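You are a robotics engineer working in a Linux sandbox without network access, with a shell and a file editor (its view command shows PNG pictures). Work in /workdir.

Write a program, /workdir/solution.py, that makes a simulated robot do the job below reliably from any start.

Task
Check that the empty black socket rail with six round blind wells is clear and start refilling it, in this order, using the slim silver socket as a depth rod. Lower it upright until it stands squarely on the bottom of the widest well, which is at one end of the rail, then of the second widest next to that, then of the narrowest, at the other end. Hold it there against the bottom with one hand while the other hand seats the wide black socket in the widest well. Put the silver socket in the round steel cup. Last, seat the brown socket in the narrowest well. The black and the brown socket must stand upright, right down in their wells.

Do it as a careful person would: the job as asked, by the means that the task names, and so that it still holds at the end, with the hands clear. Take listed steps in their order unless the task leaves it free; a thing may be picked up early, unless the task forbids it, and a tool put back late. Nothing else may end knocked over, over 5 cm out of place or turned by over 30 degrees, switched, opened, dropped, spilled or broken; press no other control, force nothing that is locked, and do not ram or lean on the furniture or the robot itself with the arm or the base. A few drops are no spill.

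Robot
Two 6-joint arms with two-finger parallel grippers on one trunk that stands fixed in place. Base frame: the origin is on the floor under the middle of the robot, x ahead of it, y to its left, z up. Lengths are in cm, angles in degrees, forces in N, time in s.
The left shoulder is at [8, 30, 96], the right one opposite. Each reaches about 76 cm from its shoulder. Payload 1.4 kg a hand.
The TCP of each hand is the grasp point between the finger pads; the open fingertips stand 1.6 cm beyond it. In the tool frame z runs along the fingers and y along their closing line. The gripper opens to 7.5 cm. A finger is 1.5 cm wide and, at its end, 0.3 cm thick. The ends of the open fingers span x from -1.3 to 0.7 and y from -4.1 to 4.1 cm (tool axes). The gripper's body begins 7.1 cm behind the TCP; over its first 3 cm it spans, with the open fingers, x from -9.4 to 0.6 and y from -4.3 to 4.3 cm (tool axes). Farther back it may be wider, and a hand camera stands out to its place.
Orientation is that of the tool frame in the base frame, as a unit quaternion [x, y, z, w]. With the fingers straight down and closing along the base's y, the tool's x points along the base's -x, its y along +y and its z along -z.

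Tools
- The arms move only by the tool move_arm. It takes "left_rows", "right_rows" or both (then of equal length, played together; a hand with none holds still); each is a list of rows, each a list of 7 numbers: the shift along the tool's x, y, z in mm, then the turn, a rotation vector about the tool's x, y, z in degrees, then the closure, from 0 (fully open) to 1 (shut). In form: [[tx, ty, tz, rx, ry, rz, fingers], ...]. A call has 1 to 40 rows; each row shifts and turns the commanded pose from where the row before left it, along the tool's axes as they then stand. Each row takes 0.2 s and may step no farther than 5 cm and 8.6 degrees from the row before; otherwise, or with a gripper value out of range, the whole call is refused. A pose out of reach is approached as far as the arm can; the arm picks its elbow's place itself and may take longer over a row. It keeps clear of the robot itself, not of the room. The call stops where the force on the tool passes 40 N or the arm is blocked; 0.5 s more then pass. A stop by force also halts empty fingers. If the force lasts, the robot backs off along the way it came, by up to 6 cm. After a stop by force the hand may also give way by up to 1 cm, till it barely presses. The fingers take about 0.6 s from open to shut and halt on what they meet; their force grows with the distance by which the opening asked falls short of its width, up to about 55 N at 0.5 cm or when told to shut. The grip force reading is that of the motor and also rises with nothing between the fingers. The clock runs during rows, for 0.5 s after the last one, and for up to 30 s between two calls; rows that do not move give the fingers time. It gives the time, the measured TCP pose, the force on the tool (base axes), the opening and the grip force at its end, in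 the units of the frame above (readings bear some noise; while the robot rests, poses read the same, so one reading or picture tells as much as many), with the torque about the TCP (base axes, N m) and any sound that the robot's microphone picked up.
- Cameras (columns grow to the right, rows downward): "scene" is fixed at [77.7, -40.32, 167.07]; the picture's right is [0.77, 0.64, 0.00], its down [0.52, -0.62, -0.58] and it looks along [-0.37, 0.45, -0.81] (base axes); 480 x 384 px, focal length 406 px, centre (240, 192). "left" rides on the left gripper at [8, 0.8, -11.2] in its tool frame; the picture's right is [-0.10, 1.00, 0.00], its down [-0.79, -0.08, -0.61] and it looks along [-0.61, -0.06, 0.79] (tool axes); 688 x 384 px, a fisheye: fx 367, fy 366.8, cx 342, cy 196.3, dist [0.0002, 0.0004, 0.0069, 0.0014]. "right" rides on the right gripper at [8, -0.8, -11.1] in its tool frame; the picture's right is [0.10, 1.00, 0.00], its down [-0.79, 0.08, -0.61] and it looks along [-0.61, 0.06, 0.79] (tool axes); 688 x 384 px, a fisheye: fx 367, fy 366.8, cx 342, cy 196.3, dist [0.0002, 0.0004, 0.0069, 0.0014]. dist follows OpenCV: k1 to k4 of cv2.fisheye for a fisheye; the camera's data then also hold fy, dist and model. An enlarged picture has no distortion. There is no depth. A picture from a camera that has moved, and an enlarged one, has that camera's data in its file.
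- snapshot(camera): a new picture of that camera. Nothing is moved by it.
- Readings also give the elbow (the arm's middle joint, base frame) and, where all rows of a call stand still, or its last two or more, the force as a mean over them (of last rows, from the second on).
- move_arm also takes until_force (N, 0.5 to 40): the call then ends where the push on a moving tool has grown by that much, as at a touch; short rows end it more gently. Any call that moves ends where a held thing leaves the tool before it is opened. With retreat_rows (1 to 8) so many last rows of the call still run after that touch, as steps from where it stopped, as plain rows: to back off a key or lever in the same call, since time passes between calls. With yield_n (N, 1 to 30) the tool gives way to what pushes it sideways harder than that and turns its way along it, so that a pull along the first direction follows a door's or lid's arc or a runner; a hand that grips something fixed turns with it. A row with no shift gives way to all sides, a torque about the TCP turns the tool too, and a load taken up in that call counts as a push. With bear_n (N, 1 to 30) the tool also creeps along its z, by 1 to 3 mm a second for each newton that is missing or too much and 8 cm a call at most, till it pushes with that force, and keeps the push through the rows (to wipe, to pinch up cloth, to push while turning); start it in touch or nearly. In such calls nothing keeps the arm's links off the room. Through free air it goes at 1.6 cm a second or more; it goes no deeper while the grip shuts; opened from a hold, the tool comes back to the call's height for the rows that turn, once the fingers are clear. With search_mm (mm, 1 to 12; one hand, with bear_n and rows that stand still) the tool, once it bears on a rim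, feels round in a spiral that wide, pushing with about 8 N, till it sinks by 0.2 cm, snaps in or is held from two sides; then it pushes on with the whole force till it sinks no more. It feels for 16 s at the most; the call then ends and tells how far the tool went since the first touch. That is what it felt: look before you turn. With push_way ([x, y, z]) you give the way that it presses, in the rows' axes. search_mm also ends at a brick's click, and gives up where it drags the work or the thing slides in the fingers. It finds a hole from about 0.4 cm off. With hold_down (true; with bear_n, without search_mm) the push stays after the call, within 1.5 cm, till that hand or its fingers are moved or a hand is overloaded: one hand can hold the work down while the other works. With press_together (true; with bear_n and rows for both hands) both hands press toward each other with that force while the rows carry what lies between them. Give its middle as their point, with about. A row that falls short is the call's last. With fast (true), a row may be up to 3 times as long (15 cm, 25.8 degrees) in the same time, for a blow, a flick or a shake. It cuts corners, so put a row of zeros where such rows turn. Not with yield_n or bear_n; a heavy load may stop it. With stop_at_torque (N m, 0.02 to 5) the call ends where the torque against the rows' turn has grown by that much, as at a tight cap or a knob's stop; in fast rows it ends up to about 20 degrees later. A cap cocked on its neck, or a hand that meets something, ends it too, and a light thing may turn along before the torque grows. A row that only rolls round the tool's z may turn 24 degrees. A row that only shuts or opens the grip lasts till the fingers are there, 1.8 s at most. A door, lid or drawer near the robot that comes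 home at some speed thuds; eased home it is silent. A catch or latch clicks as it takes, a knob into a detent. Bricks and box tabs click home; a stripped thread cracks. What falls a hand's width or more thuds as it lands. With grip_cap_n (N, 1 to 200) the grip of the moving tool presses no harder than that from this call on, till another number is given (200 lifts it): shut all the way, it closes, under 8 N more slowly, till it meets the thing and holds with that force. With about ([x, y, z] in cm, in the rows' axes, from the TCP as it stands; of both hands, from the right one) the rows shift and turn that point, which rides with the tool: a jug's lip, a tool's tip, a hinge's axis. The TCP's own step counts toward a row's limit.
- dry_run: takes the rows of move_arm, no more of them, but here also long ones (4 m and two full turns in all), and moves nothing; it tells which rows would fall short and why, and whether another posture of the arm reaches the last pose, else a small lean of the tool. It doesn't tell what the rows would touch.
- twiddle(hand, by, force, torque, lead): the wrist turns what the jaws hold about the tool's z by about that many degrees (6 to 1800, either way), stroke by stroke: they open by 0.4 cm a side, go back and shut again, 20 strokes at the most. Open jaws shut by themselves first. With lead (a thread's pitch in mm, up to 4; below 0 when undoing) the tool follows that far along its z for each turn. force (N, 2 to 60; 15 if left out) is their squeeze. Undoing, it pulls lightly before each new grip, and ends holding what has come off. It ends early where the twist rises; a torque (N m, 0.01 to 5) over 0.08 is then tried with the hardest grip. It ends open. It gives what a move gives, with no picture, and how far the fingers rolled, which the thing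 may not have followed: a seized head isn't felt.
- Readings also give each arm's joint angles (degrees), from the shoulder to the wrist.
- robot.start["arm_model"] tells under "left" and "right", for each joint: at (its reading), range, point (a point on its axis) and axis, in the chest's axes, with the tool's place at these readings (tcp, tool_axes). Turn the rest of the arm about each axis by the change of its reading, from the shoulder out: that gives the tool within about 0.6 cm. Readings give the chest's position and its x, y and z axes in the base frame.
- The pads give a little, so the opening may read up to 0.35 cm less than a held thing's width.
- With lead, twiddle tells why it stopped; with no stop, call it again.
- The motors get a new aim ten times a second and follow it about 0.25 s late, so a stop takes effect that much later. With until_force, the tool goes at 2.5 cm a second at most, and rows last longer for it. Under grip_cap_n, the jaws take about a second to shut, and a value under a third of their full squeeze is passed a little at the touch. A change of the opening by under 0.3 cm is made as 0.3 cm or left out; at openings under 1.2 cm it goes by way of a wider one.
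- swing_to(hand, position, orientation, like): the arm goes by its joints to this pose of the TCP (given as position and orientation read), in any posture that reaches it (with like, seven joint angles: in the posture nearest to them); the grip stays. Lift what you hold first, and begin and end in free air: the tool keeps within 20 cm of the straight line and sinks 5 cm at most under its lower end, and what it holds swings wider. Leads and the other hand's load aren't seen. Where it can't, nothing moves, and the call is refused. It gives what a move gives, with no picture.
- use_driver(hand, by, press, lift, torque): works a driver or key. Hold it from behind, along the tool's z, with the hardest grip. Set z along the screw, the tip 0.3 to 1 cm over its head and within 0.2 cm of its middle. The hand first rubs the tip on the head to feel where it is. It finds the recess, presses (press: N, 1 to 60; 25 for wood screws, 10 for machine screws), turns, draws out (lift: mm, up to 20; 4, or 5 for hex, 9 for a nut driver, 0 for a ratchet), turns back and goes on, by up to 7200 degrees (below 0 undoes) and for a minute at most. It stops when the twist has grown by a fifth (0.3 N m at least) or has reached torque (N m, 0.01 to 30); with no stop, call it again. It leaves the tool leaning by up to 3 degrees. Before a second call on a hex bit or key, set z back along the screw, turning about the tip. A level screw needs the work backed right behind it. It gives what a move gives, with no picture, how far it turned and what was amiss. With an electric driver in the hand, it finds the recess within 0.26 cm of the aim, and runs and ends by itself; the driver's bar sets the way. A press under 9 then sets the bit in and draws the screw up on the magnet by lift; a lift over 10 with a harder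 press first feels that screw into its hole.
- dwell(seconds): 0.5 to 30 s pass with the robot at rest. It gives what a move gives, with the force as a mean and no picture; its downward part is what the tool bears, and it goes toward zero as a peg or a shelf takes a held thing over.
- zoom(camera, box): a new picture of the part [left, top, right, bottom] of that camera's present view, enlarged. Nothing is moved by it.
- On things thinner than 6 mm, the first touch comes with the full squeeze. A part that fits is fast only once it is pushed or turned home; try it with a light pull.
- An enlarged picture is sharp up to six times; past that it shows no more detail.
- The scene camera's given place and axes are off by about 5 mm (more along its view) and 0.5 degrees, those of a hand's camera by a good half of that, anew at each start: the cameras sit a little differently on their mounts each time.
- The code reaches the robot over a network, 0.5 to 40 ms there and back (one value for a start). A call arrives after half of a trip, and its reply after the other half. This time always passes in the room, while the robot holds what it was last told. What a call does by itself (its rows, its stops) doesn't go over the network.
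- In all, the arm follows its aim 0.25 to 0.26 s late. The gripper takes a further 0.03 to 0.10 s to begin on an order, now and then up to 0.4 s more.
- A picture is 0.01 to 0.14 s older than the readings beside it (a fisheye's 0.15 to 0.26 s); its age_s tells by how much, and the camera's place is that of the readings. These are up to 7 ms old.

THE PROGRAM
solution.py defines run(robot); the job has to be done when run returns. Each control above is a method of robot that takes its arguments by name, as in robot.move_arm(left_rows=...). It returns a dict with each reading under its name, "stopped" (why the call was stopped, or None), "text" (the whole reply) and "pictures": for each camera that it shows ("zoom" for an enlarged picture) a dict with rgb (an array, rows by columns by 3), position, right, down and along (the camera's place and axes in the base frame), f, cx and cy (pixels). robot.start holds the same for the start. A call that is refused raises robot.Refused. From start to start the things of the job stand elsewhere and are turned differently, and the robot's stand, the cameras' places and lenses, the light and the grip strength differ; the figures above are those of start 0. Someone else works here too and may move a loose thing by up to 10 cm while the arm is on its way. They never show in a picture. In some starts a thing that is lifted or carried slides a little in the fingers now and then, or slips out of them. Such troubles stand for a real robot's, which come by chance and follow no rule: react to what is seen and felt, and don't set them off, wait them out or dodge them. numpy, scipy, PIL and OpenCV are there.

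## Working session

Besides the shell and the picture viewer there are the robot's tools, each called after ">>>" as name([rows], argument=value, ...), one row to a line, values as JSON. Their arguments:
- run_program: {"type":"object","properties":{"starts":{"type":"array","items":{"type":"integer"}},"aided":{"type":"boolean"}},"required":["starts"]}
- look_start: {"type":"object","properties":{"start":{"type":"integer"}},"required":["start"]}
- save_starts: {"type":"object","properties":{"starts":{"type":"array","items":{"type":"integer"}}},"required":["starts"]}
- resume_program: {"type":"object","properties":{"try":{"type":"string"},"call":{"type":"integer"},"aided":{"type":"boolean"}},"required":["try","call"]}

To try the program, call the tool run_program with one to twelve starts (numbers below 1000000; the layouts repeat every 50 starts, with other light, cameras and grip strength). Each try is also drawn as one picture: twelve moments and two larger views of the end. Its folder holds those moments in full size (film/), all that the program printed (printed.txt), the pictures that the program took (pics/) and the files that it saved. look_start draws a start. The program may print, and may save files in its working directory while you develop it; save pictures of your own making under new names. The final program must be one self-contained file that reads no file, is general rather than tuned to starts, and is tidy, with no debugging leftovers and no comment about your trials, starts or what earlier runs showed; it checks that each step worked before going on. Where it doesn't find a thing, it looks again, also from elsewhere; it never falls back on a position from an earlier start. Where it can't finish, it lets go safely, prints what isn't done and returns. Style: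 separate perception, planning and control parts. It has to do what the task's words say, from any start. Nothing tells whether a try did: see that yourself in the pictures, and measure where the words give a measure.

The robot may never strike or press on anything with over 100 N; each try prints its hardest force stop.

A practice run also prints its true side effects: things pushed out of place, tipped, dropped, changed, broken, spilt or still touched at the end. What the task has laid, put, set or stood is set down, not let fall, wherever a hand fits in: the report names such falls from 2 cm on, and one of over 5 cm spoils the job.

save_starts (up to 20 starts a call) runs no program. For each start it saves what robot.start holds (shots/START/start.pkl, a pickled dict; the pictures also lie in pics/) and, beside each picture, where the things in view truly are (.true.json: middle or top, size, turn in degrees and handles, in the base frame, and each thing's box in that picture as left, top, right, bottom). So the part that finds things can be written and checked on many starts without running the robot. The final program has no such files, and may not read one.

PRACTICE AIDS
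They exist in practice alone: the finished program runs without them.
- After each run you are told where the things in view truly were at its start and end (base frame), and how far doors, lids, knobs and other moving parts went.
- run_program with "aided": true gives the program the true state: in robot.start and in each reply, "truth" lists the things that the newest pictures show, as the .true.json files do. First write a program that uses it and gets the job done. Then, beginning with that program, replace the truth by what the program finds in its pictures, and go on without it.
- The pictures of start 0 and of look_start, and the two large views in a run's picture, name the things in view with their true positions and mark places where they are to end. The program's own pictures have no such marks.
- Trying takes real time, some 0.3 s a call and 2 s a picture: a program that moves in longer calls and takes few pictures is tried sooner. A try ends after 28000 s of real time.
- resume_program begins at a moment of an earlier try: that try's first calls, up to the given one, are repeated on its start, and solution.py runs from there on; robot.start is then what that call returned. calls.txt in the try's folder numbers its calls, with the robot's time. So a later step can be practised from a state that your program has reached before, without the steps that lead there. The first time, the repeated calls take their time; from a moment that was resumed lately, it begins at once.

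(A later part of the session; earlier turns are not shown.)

```bash
cd /workdir; cat src/40_camera.py src/50_plan.py
```

```text
# ======================================================================
# Perception: taking pictures
# ======================================================================

SCENE_DOUBT = spread(0.8, 0.6)      # how well the scene camera's pose is known
HAND_DOUBT = spread(1.8, 3.0)       # and that of a hand's camera, before it has seen anything


def camera_pose(picture):
    axes = np.column_stack([picture["right"], picture["down"], picture["along"]])
    return Pose(picture["position"], Rotation.from_matrix(axes).as_matrix())


def scene_view(robot, tiles=4):
    """The scene camera's picture of the work area, put together from enlarged parts."""
    whole = robot.start["pictures"]["scene"]
    pose, (height, width) = camera_pose(whole), whole["rgb"].shape[:2]
    spots = grid(*(np.arange(low, high, 2.0) for low, high in WORK_AREA), (BENCH, BENCH + 5))
    size = np.array([width, height]) // tiles
    needed = {tuple(cell) for cell in (View(whole, pose).project(spots)[0] // size).astype(int)}
    rgb = cv2.resize(whole["rgb"], None, fx=tiles, fy=tiles)
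    for column, row in sorted(needed & set(product(range(tiles), repeat=2))):
        box = np.r_[size * (column, row), size * (column + 1, row + 1)].tolist()
        part = robot.zoom(camera="scene", box=box)["pictures"]["zoom"]["rgb"]
        rgb[row * height:(row + 1) * height, column * width:(column + 1) * width] = part
    return View({"rgb": rgb, **{key: tiles * whole[key] for key in ("f", "cx", "cy")}}, pose)


class HandCamera:
    """The fisheye camera on a hand; `mount` is its pose in the tool frame."""

    def __init__(self, robot, side, tool):
        self.robot, self.side = robot, side
        self.lens = robot.start["pictures"][side]
        self.mount = tool.inverse() @ camera_pose(self.lens)
        self.checked = False

    def view(self, tool, points, margin):
        """An enlarged picture that takes in `points` and `margin` cm round them."""
        pose = tool @ self.mount
        local = pose.inverse() @ points
        across = np.linalg.norm(local[:, :2], axis=1)[:, None] + 1e-9
        pixels = self.lens["f"] * local[:, :2] / across * np.arctan2(across, local[:, 2:])
        pixels += (self.lens["cx"], self.lens["cy"])
        room = self.lens["f"] * margin / np.linalg.norm(local, axis=1).min()
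        size = np.array(self.lens["rgb"].shape[1::-1])
        low = np.clip(pixels.min(0) - room, (100, 0), size - (160, 60))
        high = np.clip(pixels.max(0) + room, low + 60, size - (100, 0))
        reply = self.robot.zoom(camera=self.side, box=np.r_[low, high].astype(int).tolist())
        return View(reply["pictures"]["zoom"], pose)

    def check_mount(self):
        """Correct the mount by where the fully open fingers appear."""
        view = self.view(Pose(), FINGERS.corners, 0.6)
        match = locate(view, FINGERS, Belief(Pose(), spread(0.3, 0.3), np.zeros(3)), 0.8)
        if match.score > 0.6:
            self.mount, self.checked = match.pose.inverse() @ self.mount, True


# ======================================================================
# Planning
# ======================================================================

PINCH = np.array([0.1, 0.0, 1.2])       # where a socket's axis crosses the pads (tool frame)
FINGERTIP = np.array([0.6, 0.0, 1.6])   # the lowest corner of a tilted hand
PLAY = 2.4                              # how much wider than a socket the fingers open
ABOVE_ALL = 7.0                         # height over the bench that clears all things of the job
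LANE = 24.0                             # beyond this |y| tall things may stand in a wrist's way

Berth = namedtuple("Berth", "foot lean drop cost")   # a place to bring a socket to


class World:
    """Where the things stand. A socket in a hand has no place."""

    def __init__(self):
        self.places = {}
        self.seated = {}                  # socket: its well
        self.clutter = np.empty((0, 3))   # tops of unknown things
        self.front = np.inf               # the least x at which there is known to be bench

    def put(self, shape, pose):
        self.places[shape] = pose
        for socket, well in list(self.seated.items()):
            self.seat(socket, well)

    def seat(self, socket, well):
        self.seated[socket] = well
        self.places[socket] = Pose(self.bottom(well))

    def take(self, socket):
        self.seated.pop(socket, None)
        return self.places.pop(socket)

    def bottom(self, well):
        return self.places[RAIL] @ RAIL.bottom(well)

    def wells_round(self, socket):
        """The wells close to a socket's place that are wide enough for it, nearest first."""
        if socket not in self.places:
            return []
        gaps = {well: np.linalg.norm(self.bottom(well) - self.places[socket].p)
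                for well, (_, radius) in enumerate(RAIL.WELLS) if radius > socket.radius}
        return sorted((well for well in gaps if gaps[well] < 2.8), key=gaps.get)

    def tops(self, without):
        return np.vstack([np.empty((0, 3))] + [pose @ shape.tops for shape, pose in self.places.items()
                                               if shape not in without])


class Reach:
    """How far an arm reaches, worked out from the places of its joints."""

    def __init__(self, start, side):
        model = start["arm_model"][side]
        chest = Pose(start["chest position"], np.transpose(start["chest axes"]))
        base, shoulder, _, elbow, knuckle, _, roll = np.array(model["point"])
        tool = Pose(model["tcp"], np.transpose(model["tool_axes"]))
        wrist = roll + tool.axis * ((model["point"][5] - roll) @ tool.axis)
        self.base = chest @ (base * LEVEL + shoulder * UP)
        self.offset = np.linalg.norm((shoulder - base) * LEVEL)
        self.upper, self.fore, self.link = np.linalg.norm(
            [elbow - shoulder, knuckle - elbow, wrist - knuckle], axis=1)
        self.wrist = tool.inverse() @ wrist
        self.most_bend = (degrees_between(knuckle - elbow, tool.axis)
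                          + model["range"][4][1] - model["at"][4])
        self.most_roll = model["range"][6][1]

    def outward(self, point):
        return unit((point - self.base) * LEVEL)

    def bearing(self, point):
        return heading_of(point - self.base)

    def slack(self, pose):
        """About how many cm are to spare at this pose: in the arm's length, the wrist's bend and its roll."""
        wrist = pose @ self.wrist
        plane = np.array([self.outward(wrist), UP])
        along = unit(plane @ pose.axis)
        out, up = plane @ (wrist - self.base) - self.link * along - (self.offset, 0)
        span = np.hypot(out, up)
        cosine = (self.fore ** 2 + span ** 2 - self.upper ** 2) / (2 * self.fore * span)
        bend = np.arctan2(up, out) - np.arccos(np.clip(cosine, -1, 1)) - np.arctan2(*along[::-1])
        roll = 90 - heading_of(np.cross(UP, plane[0]) @ pose.R)
        return (self.upper + self.fore - span, (self.most_bend - 5 - np.degrees(bend)) / 4,
                (self.most_roll - 5 - abs((roll + 180) % 360 - 180)) / 4)

    def pull_in(self, pose, spare):
        """The shift towards the shoulder that leaves the arm `spare` cm of its length."""
        return -max(0, spare - self.slack(pose)[0]) * self.outward(pose.p)


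def tool_axes(heading, tilt):
    """Fingers tilted from straight down towards `heading`, closing along a level line."""
    return yaw(heading) @ turn([0, -np.radians(tilt), 0]) @ np.diag([-1.0, 1.0, -1.0])


def pinching(point, R):
    """The tool pose with axes `R` that has `point` between its pads, or as nearly as the bench allows."""
    pose = Pose(point - R @ PINCH, R)
    lowest = (pose @ [FINGERTIP, FINGERTIP - (1.6, 0, 0)])[:, 2].min()
    return pose.shifted(max(0, BENCH + 0.05 - lowest) * UP)


def standoff(pose, height):
    """The pose raised by `height`; beyond the first few cm it also draws back."""
    return pose.shifted(height * UP + 0.6 * max(0, height - 3.5) * unit(pose.R[:, 0] * LEVEL))


# Balls (x, y, z and radius, in the tool frame) that fill out a hand
CAMERA_BALLS = grid((5, 8.4), (-0.8, 0.8), (-11.8,), (1.9,))
BODY_BALLS = np.vstack([grid((-2.4, -6.5), (-2, 2), (-9.8,), (3.2,)), grid((-8.4,), (-3, 0, 3), (-8.1,), (1.2,)),
                        grid((-4.4,), (0,), (-15, -21, -27), (5,)), CAMERA_BALLS])


def hand_balls(width):
    z = np.linspace(1.0, -6.0, 11)
    radius = np.interp(z, (-6, 1), (2.4, 0.6))
    fingers = [np.c_[0.6 - radius, side * (width / 2 + 0.25 * radius), z, radius] for side in (-1, 1)]
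    slanted_edges = [np.c_[0.7 * z - 1.3, 0 * z + side * width / 2, z, 0 * z + 0.5] for side in (-1, 0, 1)]
    return np.vstack(fingers + slanted_edges + [BODY_BALLS])


def clearance(pose, balls, tops):
    """Least gap between the balls and upright columns that end at `tops`."""
    gaps = (pose @ balls[:, :3])[:, None] - tops
    gaps[..., 2] = np.maximum(gaps[..., 2], 0)
    return np.min(np.linalg.norm(gaps, axis=2) - balls[:, 3:], initial=np.inf)


def cheapest(options):
    return min(options, key=lambda option: option[0])


class Planner:
    """Chooses poses for one hand that it can reach and that keep it clear of things."""

    SLANTS = (0, -12, 12, -25, 25, -40, 40)      # headings tried, from straight outward

    def __init__(self, reach, world, error, other_hand):
        self.reach, self.world = reach, world
        self.to_reading = error.inverse()
        centres, radii = other_hand @ BODY_BALLS[:, :3], BODY_BALLS[:, 3]
        self.busy = np.vstack([centre + circle(radius, radius, 6) for centre, radius in zip(centres, radii)])

    def obstacles(self, without):
        return np.vstack([self.world.tops(without), self.busy])

    def cost(self, pose, width, tops):
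        slack = min(self.reach.slack(pose.shifted(3 * UP) @ self.to_reading))
        if slack < 0.2:
            return np.inf
        lowest = np.min((pose @ BODY_BALLS[:, :3])[:, 2] - BODY_BALLS[:, 3])
        gap = min(clearance(pose, hand_balls(width), tops), lowest - BENCH - 0.5)
        if gap < 0:
            return np.inf
        unsure = clearance(pose, CAMERA_BALLS, self.world.clutter)
        astray = abs((pose @ self.reach.wrist)[1]) - max(LANE, abs(pose.p[1]) + 2)
        return (0.3 * max(0, 3.2 - slack) ** 2 + 1.5 * max(0, 1.3 - gap) ** 2
                + 0.4 * np.clip(1 - unsure, 0, 2) ** 2 + 0.5 * max(0, astray) ** 2)

    def holding(self, grip, berth, slant):
        """The tool pose that holds a socket, gripped at `grip`, in a berth."""
        R = tool_axes(self.reach.bearing(berth.foot) + slant, 30)
        lean = np.radians(berth.lean)
        axis = np.cos(lean) * UP - np.sin(lean) * self.reach.outward(berth.foot)
        R = turn_onto(R @ grip.axis, axis) @ R
        return Pose(berth.foot - R @ grip.p, R)

    def delivery(self, socket, grip, berths):
        """Cost, berth and slant of the best way to bring a gripped socket to one of `berths`."""
        tops = self.obstacles(without=(socket, RAIL))
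        best = (np.inf, None, 0)
        for berth, slant in product(berths, self.SLANTS):
            cost = berth.cost + 0.01 * abs(slant)
            if cost < best[0]:
                cost += self.cost(self.holding(grip, berth, slant), 2 * socket.radius + 1, tops)
                best = cheapest([best, (cost, berth, slant)])
        return best

    def toll(self, socket, grip, errands):
        """Cost of bringing a gripped socket to one berth of each list in `errands`."""
        return sum(self.delivery(socket, grip, berths)[0] for berths in errands)

    def grasp(self, socket, place, errands):
        """Cost and tool pose of the best grasp of a socket by its top that also serves `errands`."""
        tops = self.obstacles(without=(socket,))
        sides = [(0.01 * abs(slant), yaw(self.reach.bearing(place.p) + slant)) for slant in self.SLANTS]
        if place.lying:
            sides = [(0, yaw(heading_of(place.axis)) @ ON_ITS_SIDE)]
            tops = np.vstack([tops, self.world.clutter])      # the hand's body comes low
        best = (np.inf, None)
        for shallow, tilt in product((0, 0.5, 1), range(15, 64, 3)):
            R = tool_axes(0, tilt)
            point = place @ ((socket.height - socket.bite + shallow + (R @ (PINCH - FINGERTIP))[2]) * UP)
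            options = [(cost, pinching(point, side @ R)) for cost, side in sides]
            cost, pose = cheapest((cost + self.cost(pose, 2 * socket.radius + PLAY, tops), pose)
                                  for cost, pose in options)
            cost += 0.03 * abs(tilt - 24) + 8 * shallow ** 3
            if cost < best[0]:
                best = cheapest([best, (cost + self.toll(socket, pose.inverse() @ place, errands), pose)])
        return best

    def shunt(self, socket, place):
        """Tool poses that take a lying socket and lay it where it can be stood up, or nearer to that.

        The wrist can stand it up only if it lies close by and across the arm.
        """
        tops, middle = self.obstacles(without=(socket,)), place @ (socket.height / 2 * UP)
        moves = []
        for berth in self.on_bench(socket, self.reach.base + 44 * self.reach.outward(middle * (1, 0.4, 1)))[:16]:
            for across in (-105, -90, -55, 55, 90, 105):
                swing = self.reach.bearing(berth.foot) + across - heading_of(place.axis)
                move = Pose().turned(yaw(swing), middle).shifted((berth.foot - middle) * LEVEL)
                moves.append((berth.cost + min(15, self.grasp(socket, move @ place, [])[0]), move))
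        options = [(np.inf, None)]
        for angle, tilt in product(range(0, 360, 90), range(0, 60, 10)):
            pick = pinching(middle, tool_axes(heading_of(place.axis) + angle, tilt))
            width = socket.span(pick.inverse() @ place) + PLAY
            first = self.cost(pick, width, tops)
            options += [(first + cost + self.cost(move @ pick, width, tops), (pick, move @ pick))
                        for cost, move in moves if first < np.inf and move.gap(Pose())[1] < 130]
        return cheapest(options)[1]

    def headway(self, socket, grip, pose):
        """The height over the bench at which a socket's foot can be carried past this pose."""
        balls = np.vstack([np.r_[grip @ (socket.radius * UP), socket.radius], hand_balls(2 * socket.radius)])
        centres, foot, tops = pose @ balls[:, :3], pose @ grip.p, self.world.tops(without=(socket,))
        near = np.linalg.norm((centres[:, None] - tops) * LEVEL, axis=2) < balls[:, 3:] + 1.8
        known = (tops[:, 2] - (centres[:, 2:] - balls[:, 3:] - foot[2]))[near]
        unknown = self.world.clutter[np.linalg.norm((self.world.clutter - foot) * LEVEL, axis=1) < 1.2, 2]
        return min(ABOVE_ALL, np.max(np.r_[known, unknown] - BENCH, initial=0.9) + 2.1)

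    def ramp(self, socket, grip, start, goal):
        """The least heights of the foot at the two ends of a straight way from `start` to `goal`."""
        shares = np.linspace(0, 1, 20)
        needs = np.array([self.headway(socket, grip, start.towards(goal, share)) for share in shares])
        last = max(needs[10:].max(), (goal @ grip.p)[2] - BENCH)
        return np.max((needs - shares * last)[:10] / (1 - shares[:10])), last

    def lookout(self, spot, slant):
        """A pose from which the camera has the bench round `spot` in view, if there is room for it."""
        heading = self.reach.bearing(spot) + slant
        pose = Pose(spot * LEVEL + yaw(heading) @ (-10, 0, BENCH + 15), tool_axes(heading, 22))
        pose = pose.shifted(self.reach.pull_in(pose, 4))
        return pose if self.cost(pose, FINGERS.OPEN, self.busy) < 2 else None

    def in_well(self, well, lean=0):
        return [Berth(self.world.bottom(well), lean, 0, 0)]

    def on_bench(self, socket, near, leans=(0,)):
        """Free spots on the bench round `near`."""
        def gap(spot, tops):
            return np.linalg.norm((tops - spot) * LEVEL, axis=1).min(initial=99)

        tops, steps, berths = self.world.tops(without=(socket,)), np.arange(-9, 10, 3), []
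        for spot in near * LEVEL + grid(steps, steps, (BENCH,)):
            inland = spot[0] - self.world.front
            if inland > 0 and gap(spot, tops) > socket.radius + 1.5:
                cost = (0.1 * np.linalg.norm((spot - near) * LEVEL) + 0.2 * max(0, 3 - inland)
                        + 0.3 * max(0, 6 - gap(spot, tops)) + max(0, 3 - gap(spot, self.world.clutter)))
                berths += [Berth(spot, lean, 0, cost + 0.1 * abs(lean)) for lean in leans]
        return sorted(berths, key=lambda berth: berth.cost)

    def in_cup(self):
        """Upright on the cup's floor if that can be reached, else nearer, leaning or higher."""
        middle = self.world.places[CUP].p + CUP.FLOOR * UP
        berths = [Berth(middle - near * self.reach.outward(middle) + drop * UP, lean, drop,
                        0.15 * near + 0.06 * lean + (drop > 0) + drop ** 2)
                  for near, lean, drop in product((0, 1, 2, 2.8), (0, 10, 20, 30), (0, 0.7, 1.4, 2.2, 3))]
        return sorted(berths, key=lambda berth: berth.cost)
```

```bash
cd /workdir; cat src/60_arm.py src/70_hand.py
```

```text
# ======================================================================
# Control: moving an arm
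# ======================================================================

class Arm:
    """Steers one arm by its readings, corrected by what its camera has seen."""

    STEP = 0.35        # by how much the command sinks at a time when feeling for a touch
    SPLAY, NOD = 0.55, 1.2        # cm outward and degrees upward that a hand gives, per cm pressed
    UNSEEN = spread(1.3, 3.0)     # how far the readings may be off

    def __init__(self, robot, side):
        self.robot, self.side = robot, side
        self.reach = Reach(robot.start, side)
        self.read(robot.start)
        self.axes = self.reading.R       # the commanded orientation, along which rows count
        self.closure = 0.0
        self.tip = PINCH                 # the point that is steered (tool frame)
        self.load = np.zeros(6)          # shift and turn of the command since the hand touched
        self.error, self.cov = Pose(), self.UNSEEN

    def read(self, reply):
        self.reading = Pose(reply[self.side + "_position"],
                            Rotation.from_quat(reply[self.side + "_orientation"]).as_matrix())
        self.width = reply[self.side + "_grip_width"]

    @property
    def pose(self):
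        return self.reading @ self.error

    def may_be_at(self, pose):
        distance, angle = self.reading.gap(pose)
        return distance < 6 and angle < 14

    def correct(self, pose, cov):
        self.error, self.cov = self.reading.inverse() @ pose, cov

    def mistrust(self):
        self.error, self.cov = Pose().towards(self.error, 0.6), self.UNSEEN

    def play(self, rows):
        before = self.reading
        reply = self.robot.move_arm(**{self.side + "_rows": rows})
        self.read(reply)
        distance, angle = before.gap(self.reading)
        self.cov = self.cov + spread(min(1.2, 0.04 + 0.04 * distance + 0.02 * angle),
                                     min(2.5, 0.15 + 0.07 * distance + 0.05 * angle))
        if reply["stopped"] or Pose(R=self.axes).gap(Pose(R=self.reading.R))[1] > 8:
            self.axes = self.reading.R
        if reply["stopped"]:
            self.load = np.zeros(6)
            raise Mishap(f"the {self.side} arm stopped: {reply['stopped']}")

    def push(self, shift, swing=np.zeros(3)):
        """Shift the command's tip, and turn the command about it."""
        start = Pose(R=self.axes)
        end = start.turned(turn(swing), start @ self.tip).shifted(shift)
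        distance, angle = start.gap(end)
        stride = 1.2 if self.closure == 1 else 2.0      # gently with something in hand
        count = int(min(38, max(distance, angle / 2) / stride + 1))
        poses = [start.towards(end, np.sin(a) ** 2) for a in np.linspace(0, np.pi / 2, count + 1)]
        steps = [a.inverse() @ b for a, b in zip(poses, poses[1:])] + [Pose()] * 2
        self.axes = end.R
        self.play([np.r_[10 * step.p, np.degrees(turn_vector(step.R)), self.closure].tolist()
                   for step in steps])

    def miss(self, goal):
        """Shift of the tip and turn that are still wanting to reach `goal`."""
        aim = goal @ self.error.inverse()
        return aim @ self.tip - self.reading @ self.tip, turn_vector(aim.R @ self.reading.R.T)

    def settle(self, goal, across=0.4, height=0.5, degrees=2.5, tries=5):
        """Go to `goal` and keep correcting until the hand is that near; tells whether it is."""
        self.ease()
        goal = goal.shifted(self.reach.pull_in(goal @ self.error.inverse(), 0))
        for attempt in range(tries + 1):
            shift, swing = self.miss(goal)
            distance, askew = np.linalg.norm(shift), np.degrees(np.linalg.norm(swing)) > degrees
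            if np.hypot(*shift[:2]) < across and abs(shift[2]) < height and not askew:
                return True
            if attempt > 2 and distance > 2:
                raise Mishap(f"the {self.side} hand can't get where it should")
            if attempt < tries:
                far = distance > 1.2
                rise = 1 if far else 0.7 if abs(shift[2]) > height / 2 else 0
                self.push(shift * (LEVEL * (1 if far else 0.85) + UP * rise),
                          swing * (1 if far or askew else 0.3))
        return False

    def sink(self, goal, press, touch=0.0, lowest=-1.5):
        """Go down the plumb line of `goal` until the hand bears on something or is `lowest` above it.

        It bears once the command has gone `press` cm on without it; that must be more while
        the hand is well above the height `touch` at which it should. Returns its height over `goal`.
        """
        outward = self.reach.outward(goal.p)
        brace = np.r_[-self.SPLAY * outward, np.radians(self.NOD) * np.cross(UP, outward)]
        shift, swing = self.miss(goal)
        while -shift[2] > lowest and -self.load[2] < press + 1.3 * (-shift[2] > touch + 0.45):
            step = np.r_[0.8 * shift * LEVEL - self.STEP * UP, 0.5 * swing]
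            if self.load[2] and -shift[2] < 1.0:
                step = step * (0.4, 0.4, 1, 0.6, 0.6, 0.6) + self.STEP * brace
            self.push(step[:3], step[3:])
            before, (shift, swing) = shift[2], self.miss(goal)
            step[2] += max(0, shift[2] - before)
            self.load = self.load + step if step[2] < -0.55 * self.STEP else np.zeros(6)
        return -shift[2]

    def ease(self):
        """Take the push off what the hand bears on."""
        load, self.load = self.load, np.zeros(6)
        if load.any():
            self.push(-load[:3], -load[3:])

    def rise(self, height):
        self.settle(self.pose.shifted(height * UP))

    def open(self, width):
        self.closure = float(np.clip(1 - width / FINGERS.OPEN, 0, 1))
        self.play([[0, 0, 0, 0, 0, 0, self.closure]] * 4)

    def wait(self, seconds):
        self.read(self.robot.dwell(seconds=seconds))


# ======================================================================
# Control: what one hand can do
# ======================================================================

class Hand:
    """An arm with its camera, and the socket that it holds."""

    LEANS = (0, -5, -10)     # from which a socket that is let go on the bench still rights itself

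    def __init__(self, robot, side, world):
        self.side, self.world = side, world
        self.arm = Arm(robot, side)
        self.camera = HandCamera(robot, side, self.arm.reading)
        self.partner = None              # the other hand
        self.held = self.grip = None     # the socket, and a Belief of it in the tool frame
        self.source = self.toll = None   # where it stood, and the planned cost of carrying it

    @property
    def planner(self):
        return Planner(self.arm.reach, self.world, self.arm.error, self.partner.arm.pose)

    # ----- looking -----

    def view(self, points, margin, subject):
        """A picture of `points`, with all that may hide `subject` marked."""
        tool = self.arm.pose
        view = self.camera.view(tool, points, margin)
        for part in FINGERS.parts(self.arm.width):
            view.block(tool @ part, 0)
        if self.held and self.held is not subject:
            view.block(tool @ self.grip.pose @ self.held.corners, 0)
        for shape, place in self.world.places.items():
            if shape is not subject and isinstance(shape, Socket):
                view.block(place @ shape.corners)
        return view

    def sight(self, shape, focus=None):
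        """Correct the hand's pose by where a thing appears that stands at a known place."""
        place = self.world.places[shape]
        points = place @ shape.corners
        if focus is not None:
            points = place @ shape.tops
            points = points[np.linalg.norm(points - focus, axis=1) < 9]
            points = np.vstack([points, points - 2 * UP])
        radius = min(6.5, 0.6 + 3 * np.sqrt(np.trace(self.arm.cov[:3, :3]) / 3))
        belief = Belief(place, self.arm.cov + spread(0.1, 0.3), self.arm.pose.p)
        floor = BENCH + RAIL.RIM if shape in self.world.seated else -np.inf
        match = follow(self.view(points, radius, shape), shape, belief, radius, spread(0.8, 1), 0.1, floor)
        seen = match.pose
        if shape is not RAIL:       # a round thing doesn't tell how it is turned
            seen = Pose(seen.p, turn_onto(place.axis, seen.axis) @ place.R)
        pose = place @ seen.inverse() @ self.arm.pose
        if match.score < shape.convincing or not self.arm.may_be_at(pose):
            raise Mishap(f"the {shape.name} is not where it was", shape)
        self.arm.correct(pose, match.cov)

    def survey(self, spot, slant, subject):
        """Go and take a picture of the bench round `spot`; None if the hand has no room there."""
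        pose = self.planner.lookout(spot, slant)
        if pose is None:
            return None
        self.travel(pose)
        self.arm.open(FINGERS.OPEN)
        return self.view(spot + circle(11, 1), 3, subject)

    def gripping(self):
        return bool(self.held) and abs(self.arm.width - self.held.span(self.grip.pose) + 0.12) < 0.35

    def feel_grip(self):
        if not self.gripping():
            raise Mishap(f"the {self.held.name} is not in the {self.side} hand")

    def check_grip(self, floor=-np.inf):
        """See how the socket sits in the fingers now."""
        self.feel_grip()
        tool, frame = self.arm.pose, np.kron(np.eye(2), self.arm.pose.R)
        expected = tool @ self.grip.pose
        view = self.view(expected @ self.held.corners, 1.2, self.held)
        belief = Belief(expected, frame @ (self.grip.cov + spread(0.02, 0.3)) @ frame.T, tool @ PINCH)
        match = follow(view, self.held, belief, 0.3, spread((0.4, 0.05, 0.4), (1, 9, 1), tool.R), 0.04, floor)
        if match.score > 0.75 * self.held.convincing:
            self.grip = Belief(tool.inverse() @ match.pose, frame.T @ match.cov @ frame, PINCH)
            self.arm.tip = self.grip.pose.p

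    def stands_in(self, well):
        """Look whether the held socket is upright on the bottom of a well."""
        self.arm.wait(1.5)
        self.check_grip(BENCH + RAIL.RIM)
        self.sight(RAIL, self.world.bottom(well))
        place = self.arm.pose @ self.grip.pose
        off = place.p - self.world.bottom(well)
        return np.hypot(*off[:2]) < 1.2 and abs(off[2]) < 0.3 and place.lean < 3.5

    def look_into(self, well, socket):
        """Look for a socket in a well; tells whether it is there, and whether upright and right down."""
        seat = Pose(self.world.bottom(well))
        self.sight(RAIL, seat.p)
        view, play = self.view(seat @ socket.corners, 1.8, socket), RAIL.WELLS[well][1] - socket.radius
        down, askew = (
            locate(view, socket, Belief(pose, spread((play, play, 0.4), (lean, lean, 0.1)), pose.p),
                   1.0, BENCH + RAIL.RIM) for pose, lean in ((seat, 3), (seat.shifted(1.2 * UP), 7)))
        match = askew if askew.score > down.score + 0.1 else down
        off, there = match.pose.p - seat.p, match.score > socket.convincing
        return there, there and np.hypot(*off[:2]) < play + 0.3 and abs(off[2]) < 0.22 and match.pose.lean < 4

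    def look_in_rail(self, socket):
        """If a socket has left the hand above the rail, see whether it stands in a well there."""
        self.world.seated.pop(socket, None)
        for well in self.world.wells_round(socket):
            if self.look_into(well, socket)[0]:
                return self.world.seat(socket, well)

    # ----- moving -----

    def withdraw(self, height=ABOVE_ALL):
        """Go up until the fingers, or the foot of what they hold, are so high over the bench."""
        start = self.arm.pose
        wanting = BENCH + height - (start @ self.arm.tip)[2]
        if wanting > 0.4:
            for rise in (min(wanting, 3.5), wanting):
                self.arm.settle(standoff(start, rise), across=0.6, height=0.5, degrees=4)

    def travel(self, goal):
        """Go to `goal`, or to above it if things ask for that; a socket is carried low."""
        first = last = ABOVE_ALL
        if self.held:
            first, last = self.planner.ramp(self.held, self.grip.pose, self.arm.pose, goal)
        self.withdraw(first)
        wanting = BENCH + last - (goal @ self.arm.tip)[2]
        self.arm.settle(goal.shifted(max(0, wanting) * UP), across=1.0, height=1.0, degrees=5)

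    def park(self, swing=0):
        """Fold the arm back, turned `swing` degrees away from the other one."""
        base = self.arm.reach.base
        heading = swing * np.sign(base[1])
        self.travel(Pose(base * LEVEL + yaw(heading) @ (23, 0, BENCH + 17), tool_axes(heading, 25)))

    def get_ready(self):
        """Come up from the pose at the start, park, and check the camera against the open fingers."""
        self.arm.settle(Pose(self.arm.pose.p * LEVEL + (BENCH + 11) * UP, tool_axes(0, 20)), 1.0, 1.0, 5)
        self.park()
        self.camera.check_mount()

    def back_off(self):
        """Come up clear of things after a mishap, with or without the socket."""
        self.arm.wait(1.0)
        if self.held and not self.gripping():
            self.release()
        self.withdraw(self.planner.headway(self.held, self.grip.pose, self.arm.pose) if self.held else ABOVE_ALL)
        self.arm.mistrust()

    def give_up(self):
        """Stand down what the hand holds, in a free spot or else where it is, and get clear."""
        with suppress(Mishap):
            self.back_off()
            if self.held:
                self.set_aside()
        with suppress(Mishap):
            if self.held:
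                self.let_down()
            self.park()

    # ----- handling -----

    def pick(self, socket, plan):
        """Go to a socket by eye, close the fingers on it and lift it; `plan` gives the grasp."""
        place, grasp = self.world.places[socket], plan()
        if grasp is None:
            raise Mishap(f"the {self.side} hand has no way to take the {socket.name}")
        self.arm.cov = self.arm.cov + spread((1, 1, 0.3), 0.5)
        self.travel(standoff(grasp, 9))
        if not self.camera.checked:
            self.arm.open(FINGERS.OPEN)
            self.camera.check_mount()
        self.sight(socket)
        grasp = plan() or grasp
        self.arm.open(socket.span(grasp.inverse() @ place) + PLAY)
        for height in (5, 2.9):
            self.arm.settle(standoff(grasp, height), across=0.25)
            self.sight(socket)
        for height in (0.8, 0, 0):
            self.arm.settle(standoff(grasp, height), across=0.12, height=0.25, degrees=1.5)
            self.sight(socket)
        if np.linalg.norm(self.arm.miss(grasp)[0]) > 0.6:
            raise Mishap(f"the {self.side} hand did not get round the {socket.name}")
        self.held, self.source, self.toll = socket, self.world.take(socket).p, 0.0
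        self.grip = Belief(self.arm.pose.inverse() @ place, spread(0.15, 2.5), PINCH)
        self.arm.open(0)
        self.grip = self.grip._replace(pose=self.arm.pose.inverse() @ place)
        self.arm.tip = self.grip.pose.p
        self.feel_grip()
        self.arm.rise(2.2)
        self.check_grip()
        return grasp.inverse() @ place

    def take(self, socket, errands):
        """Take up a socket in a way that suits the berths in `errands`."""
        grip = self.pick(socket, lambda: self.planner.grasp(socket, self.world.places[socket], errands)[1])
        self.toll = self.planner.toll(socket, grip, errands)

    def fingertip(self):
        """Height of the fingertips over the foot of the held socket."""
        return (self.grip.pose.inverse() @ FINGERTIP)[2]

    def fetch(self, socket, errands):
        """Get a socket in hand; stand it down and take it anew if it has slid too far."""
        for _ in range(3):
            if self.held:
                toll = self.planner.toll(socket, self.grip.pose, errands)
                if socket.height - self.fingertip() > 1.0 and toll < 1.3 * self.toll + 0.7:
                    return
                self.set_aside()
            self.take(socket, errands)

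    def approach(self, berths, landmark, rim):
        """Bring the held socket over the best of `berths`, to just above height `rim`."""
        _, berth, slant = self.planner.delivery(self.held, self.grip.pose, berths)
        if berth is None:
            raise Mishap(f"the {self.side} hand can't bring the {self.held.name} to its place")

        def goal(height):
            """The tool pose with the socket's foot at this height over the bench."""
            pose = self.planner.holding(self.grip.pose, berth, slant)
            return standoff(pose, BENCH + height - berth.foot[2])

        def look():
            self.check_grip()
            if landmark:
                self.sight(landmark, berth.foot if landmark is RAIL else None)

        if landmark or np.hypot(*self.arm.miss(goal(0))[0][:2]) > 1.5:
            self.arm.cov = self.arm.cov + spread((0.7, 0.7, 0.2), 0.5)
            self.travel(goal(rim + 2.2))
            look()
        self.arm.settle(goal(rim + 2.2), across=0.25)
        look()
        return berth, goal

    def lower_into(self, well, press, lean=0):
        """Lower the held socket into a well until it, or the fingers, bear on the rail."""
        socket = self.held
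        berth, goal = self.approach(self.planner.in_well(well, lean), RAIL, RAIL.RIM)
        room = RAIL.WELLS[well][1] - socket.radius
        outward = self.arm.reach.outward(berth.foot)
        depth = RAIL.RIM - RAIL.FLOOR
        for nudge in (-0.15, -0.15, -0.3, 0, -0.2, 0.15):      # a hand splays outward as it presses
            for _ in range(3):
                above = goal(RAIL.RIM + 0.9).shifted(nudge * outward)
                self.arm.settle(above, across=max(0.07, 0.35 * room), height=0.45, degrees=1.3)
                self.check_grip()
                self.sight(RAIL, berth.foot)
                shift, swing = self.arm.miss(goal(RAIL.RIM + 0.9).shifted(nudge * outward))
                if np.hypot(*shift[:2]) < max(0.12, 0.5 * room) and np.degrees(np.linalg.norm(swing)) < 2:
                    break
            if np.hypot(*shift[:2]) > room + 0.5:
                raise Mishap(f"the {self.side} hand can't bring the {socket.name} over the well")
            bottom = goal(RAIL.FLOOR).shifted(nudge * outward)
            if self.arm.sink(bottom, 1.0, depth, depth - 0.6) < depth - 0.6:
                touch = max(0, depth - self.fingertip())
                if self.arm.sink(bottom, press, touch) > touch + 0.45:
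                    raise Mishap(f"the {socket.name} sticks in the well")
                return self.feel_grip()
            self.arm.rise(1.5)
        raise Mishap(f"the {socket.name} does not go into the well")

    def release(self):
        """Let go of the socket where it stands."""
        self.arm.ease()
        socket, self.held, self.arm.tip = self.held, None, PINCH
        self.world.put(socket, socket.resting(self.arm.pose @ self.grip.pose))
        self.arm.open(max(self.arm.width, socket.span(self.grip.pose)) + 1.2)

    def let_down(self):
        """Lower the socket, just as it is held, until it bears on something, and let go."""
        pose = self.arm.pose
        lowest = (pose @ self.grip.pose @ self.held.corners)[:, 2].min()
        self.arm.sink(pose.shifted((BENCH - lowest) * UP), 0.7, 0.8, -2.5)
        self.release()

    def sound(self, well, press):
        """Stand the silver socket on the bottom of a well and stay there, pressing on it."""
        self.lower_into(well, press, lean=-self.arm.NOD)     # the hand tips back as it presses
        if not self.stands_in(well):
            raise Mishap("the silver socket does not stand squarely on the bottom of the well")

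    def seat(self, well):
        """Put the held socket down in a well."""
        socket = self.held
        self.lower_into(well, 0.5)
        self.release()
        self.world.seat(socket, well)
        self.arm.rise(3.5)
        if not self.look_into(well, socket)[1]:
            raise Mishap(f"the {socket.name} does not stand right down in its well")

    def stand(self, berths):
        """Stand the held socket on the bench."""
        socket = self.held
        goal = self.approach(berths, None, 0)[1]
        if self.arm.sink(goal(0), 0.7, 0.3, -2.5) > 1.2:
            raise Mishap(f"something is in the way of the {socket.name}")
        self.feel_grip()
        self.release()
        self.arm.rise(3)
        self.sight(socket)

    def set_aside(self):
        """Stand the held socket in a free spot; if it isn't held for that, lay it down."""
        berths = self.planner.on_bench(self.held, self.source, self.LEANS)
        if self.planner.toll(self.held, self.grip.pose, [berths]) < np.inf:
            return self.stand(berths)
        self.let_down()
        raise Mishap(f"the {self.side} hand had to lay its socket down")

    def stand_up(self, socket):
        """Stand a fallen socket up, or else lay it so that this becomes possible."""
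        place = self.world.places[socket]
        errands = [self.planner.on_bench(socket, place.p, self.LEANS)]
        if self.planner.grasp(socket, place, errands)[0] < 8:
            self.take(socket, errands)
            self.withdraw()
            return self.set_aside()
        poses = self.planner.shunt(socket, place)
        self.pick(socket, lambda: poses and poses[0])
        self.travel(poses[1])
        self.let_down()

    def put_in_cup(self):
        berth, goal = self.approach(self.planner.in_cup(), CUP, CUP.RIM)
        self.arm.settle(goal(CUP.RIM + 0.5), across=0.2)
        self.sight(CUP)
        self.arm.settle(goal(berth.foot[2] - BENCH + 1.5), across=0.2)
        self.arm.sink(goal(berth.foot[2] - BENCH), 0.7, 0.2, 0.1 if berth.drop else -1.5)
        self.feel_grip()
        off = self.arm.pose @ self.arm.tip - berth.foot
        if np.hypot(*off[:2]) > 1.2 or off[2] > 1.2:
            raise Mishap("the silver socket does not get down into the cup")
        self.release()
```

```bash
cd /workdir; cat src/80_job.py; cat dev/trace.py; cat dev/sum.sh; dev/build.sh
```

```text
# ======================================================================
# The job
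# ======================================================================

class Job:
    """The steps of the job, each tried again after a mishap and a new look round."""

    TRIES = 6

    def __init__(self, robot):
        self.robot, self.world = robot, World()
        left, right = self.hands = [Hand(robot, side, self.world) for side in ("left", "right")]
        left.partner, right.partner = right, left
        self.filler, self.holder = left, right
        self.first_scene = None
        self.loose = [RAIL, CUP, BLACK, BROWN, SILVER]      # things that have to be kept track of
        self.to_do = [("find the things", self.prepare),
                      ("sound the widest well", lambda: self.sound(WIDEST)),
                      ("sound the second widest well", lambda: self.sound(SECOND)),
                      ("sound the narrowest well", self.sound_narrowest),
                      ("seat the black socket while the silver one is held down", self.seat_black),
                      ("put the silver socket in the cup", self.put_away),
                      ("seat the brown socket", self.seat_brown)]

    # ----- looking round -----

    def lookouts(self, hand, shape):
        """Pictures by a hand's camera: of where a thing was last, then of the hand's side of the bench."""
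        side = hand.arm.reach.base[1]
        spots = [((x, share * side, BENCH), 0) for x, share in ((46, 0.5), (62, 0.5), (52, 0), (66, -0.2))]
        if shape in self.world.places:
            spots = [(self.world.places[shape].p, slant) for slant in (0, 30, -30)] + spots
        for spot, slant in spots:
            view = hand.survey(np.array(spot), slant, shape)
            if view:
                yield view, HAND_DOUBT, [shape]

    def viewpoints(self, hands, missing, scene):
        """Ever new pictures for as long as things are `missing`, and what to look for in each."""
        yield scene, SCENE_DOUBT, self.loose
        for hand in hands:
            if hand.held:
                hand.set_aside()
            for shape in list(missing):
                for lookout in self.lookouts(hand, shape):
                    yield lookout
                    if shape not in missing:
                        break
            hand.park()
        for swing in (0, 50):
            for hand in hands:
                hand.park(swing)
            yield scene_view(self.robot), SCENE_DOUBT, self.loose

    def look_round(self, hands, needed, scene, handled=None):
        """Find the loose things anew, first in the picture `scene`, until those `needed` are seen."""
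        settled = [hand.held for hand in self.hands] + list(self.world.seated)
        missing = [shape for shape in self.loose if shape in needed and shape not in settled]
        for view, doubt, shapes in self.viewpoints(hands, missing, scene):
            for shape in shapes:
                earlier = self.first_scene if shape is handled and doubt is SCENE_DOUBT else None
                place = None if shape in settled else find(view, shape, doubt, earlier)
                if place:
                    self.world.put(shape, place)
                    missing[:] = [other for other in missing if other is not shape]
            if not missing:
                return
        raise Mishap("not to be seen: " + ", ".join(shape.name for shape in missing), *missing)

    def recover(self, hand, socket, lost):
        """After a mishap: get clear, see where things are, and stand `socket` up if it has fallen."""
        hand.back_off()
        if socket in self.loose and RAIL not in lost:
            hand.look_in_rail(socket)
        for _ in range(5):
            self.look_round([hand], lost + [socket], scene_view(self.robot), socket)
            if not self.world.places.get(socket, Pose()).lying:
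                return
            hand.park()
            hand.stand_up(socket)
            hand.park()
        raise Mishap(f"the {socket.name} can't be stood up")

    def attempt(self, hand, socket, action):
        """Carry out `action`, in which `hand` works with `socket`; after a mishap, look and try again."""
        lost = None
        for left in reversed(range(self.TRIES)):
            try:
                if lost is not None:
                    self.recover(hand, socket, lost)
                return action()
            except Mishap as mishap:
                print(f"Mishap: {mishap}.")
                lost = mishap.lost
                if not left:
                    raise

    # ----- steps -----

    def prepare(self):
        for hand in self.hands:
            self.attempt(hand, None, hand.get_ready)
        scene = self.first_scene = scene_view(self.robot)
        self.look_round(self.hands, self.loose, scene)
        for shape, place in self.world.places.items():
            scene.block(place @ shape.corners, 0)
        self.world.clutter = clutter(scene)
        self.world.front = min(place.p[0] for place in self.world.places.values())
        if self.world.bottom(WIDEST)[1] < self.world.bottom(NARROWEST)[1]:
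            self.holder, self.filler = self.hands
        self.attempt(self.holder, None, self.holder.park)

    def sound(self, well):
        hand = self.filler

        def action():
            hand.fetch(SILVER, [hand.planner.in_well(WIDEST), hand.planner.in_well(SECOND)])
            hand.sound(well, 0.7)
        self.attempt(hand, SILVER, action)

    def holder_errands(self):
        return [self.holder.planner.in_well(NARROWEST), self.holder.planner.in_cup()]

    def hand_over(self):
        """Stand the silver socket where the other hand can take it."""
        def cost(foot):
            return min(20, self.holder.planner.grasp(SILVER, Pose(foot), self.holder_errands())[0])

        hand = self.filler
        if hand.held or cost(self.world.places[SILVER].p) == 20:
            hand.fetch(SILVER, [])
            berths = hand.planner.on_bench(SILVER, hand.source * (1, 0.5, 1))[:6]
            hand.stand([berth._replace(cost=berth.cost + cost(berth.foot)) for berth in berths])
        hand.park()

    def hold(self):
        """See to it that the silver socket is held against the bottom of the narrowest well."""
        hand = self.holder
        if not (hand.arm.load.any() and hand.stands_in(NARROWEST)):
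            hand.fetch(SILVER, self.holder_errands())
            hand.sound(NARROWEST, 1.7)

    def sound_narrowest(self):
        self.attempt(self.filler, SILVER, self.hand_over)
        self.attempt(self.holder, SILVER, self.hold)

    def seat(self, hand, socket, well, beforehand=None):
        def action():
            if self.world.seated.get(socket) == well and hand.look_into(well, socket)[1]:
                return
            hand.fetch(socket, [hand.planner.in_well(well)])
            if beforehand:
                beforehand()
            hand.seat(well)
        self.attempt(hand, socket, action)
        self.loose.remove(socket)
        self.attempt(hand, None, hand.park)

    def seat_black(self):
        self.seat(self.filler, BLACK, WIDEST, lambda: self.attempt(self.holder, SILVER, self.hold))

    def put_away(self):
        hand = self.holder

        def action():
            hand.fetch(SILVER, [hand.planner.in_cup()])
            hand.put_in_cup()
        self.attempt(hand, SILVER, action)
        self.loose.remove(SILVER)

    def seat_brown(self):
        self.seat(self.holder, BROWN, NARROWEST)

    def work(self):
        while self.to_do:
            self.to_do[0][1]()
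            del self.to_do[0]


def run(robot):
    job = Job(robot)
    try:
        job.work()
    except (Mishap, robot.Refused, np.linalg.LinAlgError) as failure:
        for hand in job.hands:
            hand.give_up()
        print(f"Gave up ({failure}). Not done: " + "; ".join(name for name, _ in job.to_do) + ".")


# ---------------- development tracing (not part of the final program) ----------------
import pickle as _pk, traceback as _tb
np.set_printoptions(suppress=True, precision=2, linewidth=200)
_N = {'silver socket': 'deep socket', 'black socket': 'impact socket', 'brown socket': 'wrench socket', 'socket rail': 'socket rail', 'steel cup': 'steel parts cup'}
_S = dict(n=0, truth={}, fits=[], moves=[], out=[], t=0)
def _p(*a): _S['out'].append(' '.join(str(x) for x in a))
class _Rob:
    def __init__(s, r): s._r = r; s.start = r.start; s.Refused = r.Refused; s._t(r.start)
    def _t(s, o):
        for t in o.get('truth') or []: _S['truth'][t['name']] = t
    def __getattr__(s, name):
        def f(**kw):
            o = getattr(s._r, name)(**kw); _S['n'] += 1; s._t(o); _S['t'] = o.get('time', _S['t'])
            if name != 'zoom': _S['moves'].append((_S['n'], name, kw, {k: v for k, v in o.items() if k not in ('pictures', 'text', 'truth')}))
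            if o.get('stopped') or 'thud' in o.get('text', ''): _p('  !!', _S['n'], o.get('stopped'), o['text'][-200:] if 'thud' in o['text'] else '')
            return o
        return f
def _true(shape):
    t = _S['truth'].get(_N[shape.name])
    return (np.array(t['centre']), t['tilt']) if t else (np.full(3, np.nan), -1)
def _rel(s):
    tr = _S['truth'].get('socket rail')
    if not tr: return None
    return Pose(np.array(tr['centre']) - 1.1 * UP, yaw(tr['yaw'] + 180)).inverse() @ _true(s)[0] - s.height / 2 * UP
_loc = locate
def locate(view, shape, belief, radius, floor=-np.inf):
    m = _loc(view, shape, belief, radius, floor); _S['m'] = m; _S.setdefault('ms', []).append(m); _S['v'] = view; _S['b'] = (belief, radius, floor); return m
def _keep(kind, hand, shape, pose):
    v = _S['v']; b, r, fl = _S['b']
    _S['fits'].append(dict(n=_S['n'], kind=kind, side=hand.side, shape=getattr(shape, 'name', 'fingers'), cam=(v.pose.p, v.pose.R), f=v.f, c=v.centre + .5, jpg=cv2.imencode('.png', v.rgb)[1],
        blocked=cv2.imencode('.png', np.clip(v.blocked_beyond * 4, 0, 255).astype(np.uint8))[1], belief=(b.pose.p, b.pose.R, b.cov, b.pivot), radius=r, floor=fl, pose=(pose.p, pose.R), truth=dict(_S['truth'])))
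def _wrap(cls, name, after=None, before=None):
    g = getattr(cls, name)
    def f(self, *a, **k):
        pre = before(self, *a, **k) if before else None
        r = 'EXC'
        try: r = g(self, *a, **k); return r
        finally:
            if after: after(self, pre, r, *a, **k)
    setattr(cls, name, f)
def _sight(h, pre, r, shape, *a):
    m = _S['m']; _keep('sight', h, shape, m.pose); d = h.arm.pose
    _p(f'  {_S["n"]:3d} sight {h.side[0]} {shape.name[:6]} sc {m.score:.2f} sh {m.share:.2f} ppc {_S["v"].pixels_per_cm(m.pose.p):3.0f} tipz {(d @ h.arm.tip)[2]:.2f} d', d.p - pre.p, np.degrees(turn_vector(d.R @ pre.R.T)).round(1), 'err', d.p - h.arm.reading.p, np.degrees(turn_vector(h.arm.error.R)).round(1), 'FAIL' if r == 'EXC' else '')
_wrap(Hand, 'sight', _sight, lambda h, *a: h.arm.pose)
def _grip(h, pre, r, *a, **k):
    if r == 'EXC': return
    a_, b_ = _S['ms'][-2:]; g = h.grip.pose; s = h.arm.pose @ g; _keep('grip', h, h.held, s); c, t = _true(h.held); e = s @ (h.held.height / 2 * UP) - c
    if RAIL in h.world.places:
        rel = h.world.places[RAIL]; tr = _S['truth']['socket rail']; Tr = Pose(np.array(tr['centre']) - 1.1 * UP, yaw(tr['yaw'] + 180)); e = Tr @ rel.inverse() @ s @ (h.held.height / 2 * UP) - c
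    o = h.arm.reach.outward(s.p); e = np.array([e @ o, e @ np.cross(UP, o), e[2]])
    _p(f'  {_S["n"]:3d} grip  {h.side[0]} {h.held.name[:6]} sc {a_.score:.2f}/{b_.score:.2f} mer {a_.merit:.2f}/{b_.merit:.2f} sh {a_.share:.2f} w {h.arm.width} foot', g.p, 'd', g.p - pre.p, f'{degrees_between(g.axis, pre.axis):.1f} lean {s.lean:.1f} true {t} est-true', e)
_wrap(Hand, 'check_grip', _grip, lambda h, *a, **k: h.grip.pose)
_wrap(HandCamera, 'check_mount', lambda c, pre, r: (_keep('mount', c, FINGERS, _S['m'].pose), _p('  mount', c.side, f'{_S["m"].score:.2f}', _S['m'].pose.p)))
_wrap(Arm, 'settle', lambda a, pre, r, goal, *x, **k: _p(f'  {_S["n"]:3d} settle {a.side[0]} {_S["n"] - pre} calls {r}', a.miss(goal)[0], f'{np.degrees(np.linalg.norm(a.miss(goal)[1])):.1f}') if r is not True or _S['n'] - pre > 3 else 0, lambda *a, **k: _S['n'])
_wrap(Arm, 'sink', lambda a, pre, r, goal, *x: _p(f'  {_S["n"]:3d} sink {a.side[0]} {_S["n"] - pre} calls load',a.load[:3],'miss', a.miss(goal)[0], f'{np.degrees(np.linalg.norm(a.miss(goal)[1])):.1f}'), lambda *a, **k: _S['n'])
_wrap(Planner, 'shunt', lambda p, pre, r, *a: (_S.update(quiet=0), _p('  shunt', None if r is None or r == 'EXC' else (r[0].p, r[1].p, f'turn {r[0].gap(r[1])[1]:.0f} tilt {degrees_between(r[0].axis, -UP):.0f}'))), lambda *a: _S.update(quiet=1))
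_wrap(Planner, 'grasp', lambda p, pre, r, s, *a: _S.get('quiet') or _p('  plan', s.name, a[0].p, r if r == 'EXC' or r[1] is None else f'cost {r[0]:.2f} tilt {degrees_between(r[1].axis, -UP):.0f} slant {np.degrees(np.arctan2(*r[1].axis[1::-1])) - p.reach.bearing(r[1].p):.0f} bite {86 + s.height - (r[1] @ FINGERTIP)[2]:.1f}'))
for _m in ('pick', 'sound', 'seat', 'stand', 'put_in_cup', 'let_down'):
    def _end(h, pre, r, *a, _m=_m, **k):
        s = h.held or pre or SILVER
        if _S['truth'] and r != 'EXC': h.arm.robot.zoom(camera='scene', box=[0, 0, 480, 384])
        _p(f'{_S["n"]:3d} END {_m} {h.side} t={_S["t"]}', s.name, *_true(s), 'rel', _rel(s), 'silver', _rel(SILVER), _true(SILVER)[1], 'EXC' if r == 'EXC' else '')
    _wrap(Hand, _m, _end, lambda h, *a, **k: h.held)
def _seat(h, pre, r, well, s):
    if r == 'EXC': return
    m, k = _S['ms'][-2:]; _keep('seat', h, s, m.pose); _p(f'  {_S["n"]:3d} seat? {s.name} sc {m.score:.2f}/{k.score:.2f} sh {m.share:.2f} lean {m.pose.lean:.1f}', m.pose.p - h.world.bottom(well), [bool(x) for x in r])
_wrap(Hand, 'look_into', _seat)
_wrap(Planner, 'ramp', lambda h, pre, r, *g: _p(f'  {_S["n"]:3d} ramp', np.array(r)))
_print = print
def print(*a): _p('MISHAP', _S['n'], *a); _print(_S['n'], *a)
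_fnd = find
def find(view, shape, *a, **k):
    _S['ms'] = []; r = _fnd(view, shape, *a, **k); ms = sorted(_S['ms'], key=lambda m: -m.merit)
    other = [m for m in ms if np.linalg.norm(m.pose.p - ms[0].pose.p) > 2.5 or (shape is RAIL and m.pose.gap(ms[0].pose)[1] > 30)]
    _p(f'  {_S["n"]:3d} find', shape.name, (r @ (getattr(shape, 'height', 0) / 2 * UP), r.axis) if r else None, 'true', *_true(shape), _S['truth'].get(_N[shape.name], {}).get('yaw'), f'sc {ms[0].score:.2f} sh {ms[0].share:.2f}' if ms else '', f'next {other[0].score:.2f}' if other else '')
    if _S.get('lastv') is not view: _S['lastv'] = view; _S['fits'].append(dict(n=_S['n'], kind='survey', cam=(view.pose.p, view.pose.R), f=view.f, c=view.centre + .5, jpg=cv2.imencode('.png', view.rgb)[1], truth=dict(_S['truth'])))
    return r
_run = run
def run(robot):
    try: _run(_Rob(robot))
    except Exception: _p(_tb.format_exc()); print(_tb.format_exc()[-300:])
    open('trace.txt', 'w').write('\n'.join(_S['out']) + '\n'); _pk.dump(dict(fits=_S['fits'], moves=_S['moves']), open('trace.pkl', 'wb'))
#!/bin/bash
# short summary of runs
for r in "$@"; do echo "== $r"; grep -E "MISHAP|!!|FAIL|EXC|Error|END (sound|seat|put)" $r/trace.txt | sed -E 's/ (silver|black|brown) socket \[[^]]*\]//; s/  +/ /g' | cut -c1-150; done
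1557 dev/prog.py
```

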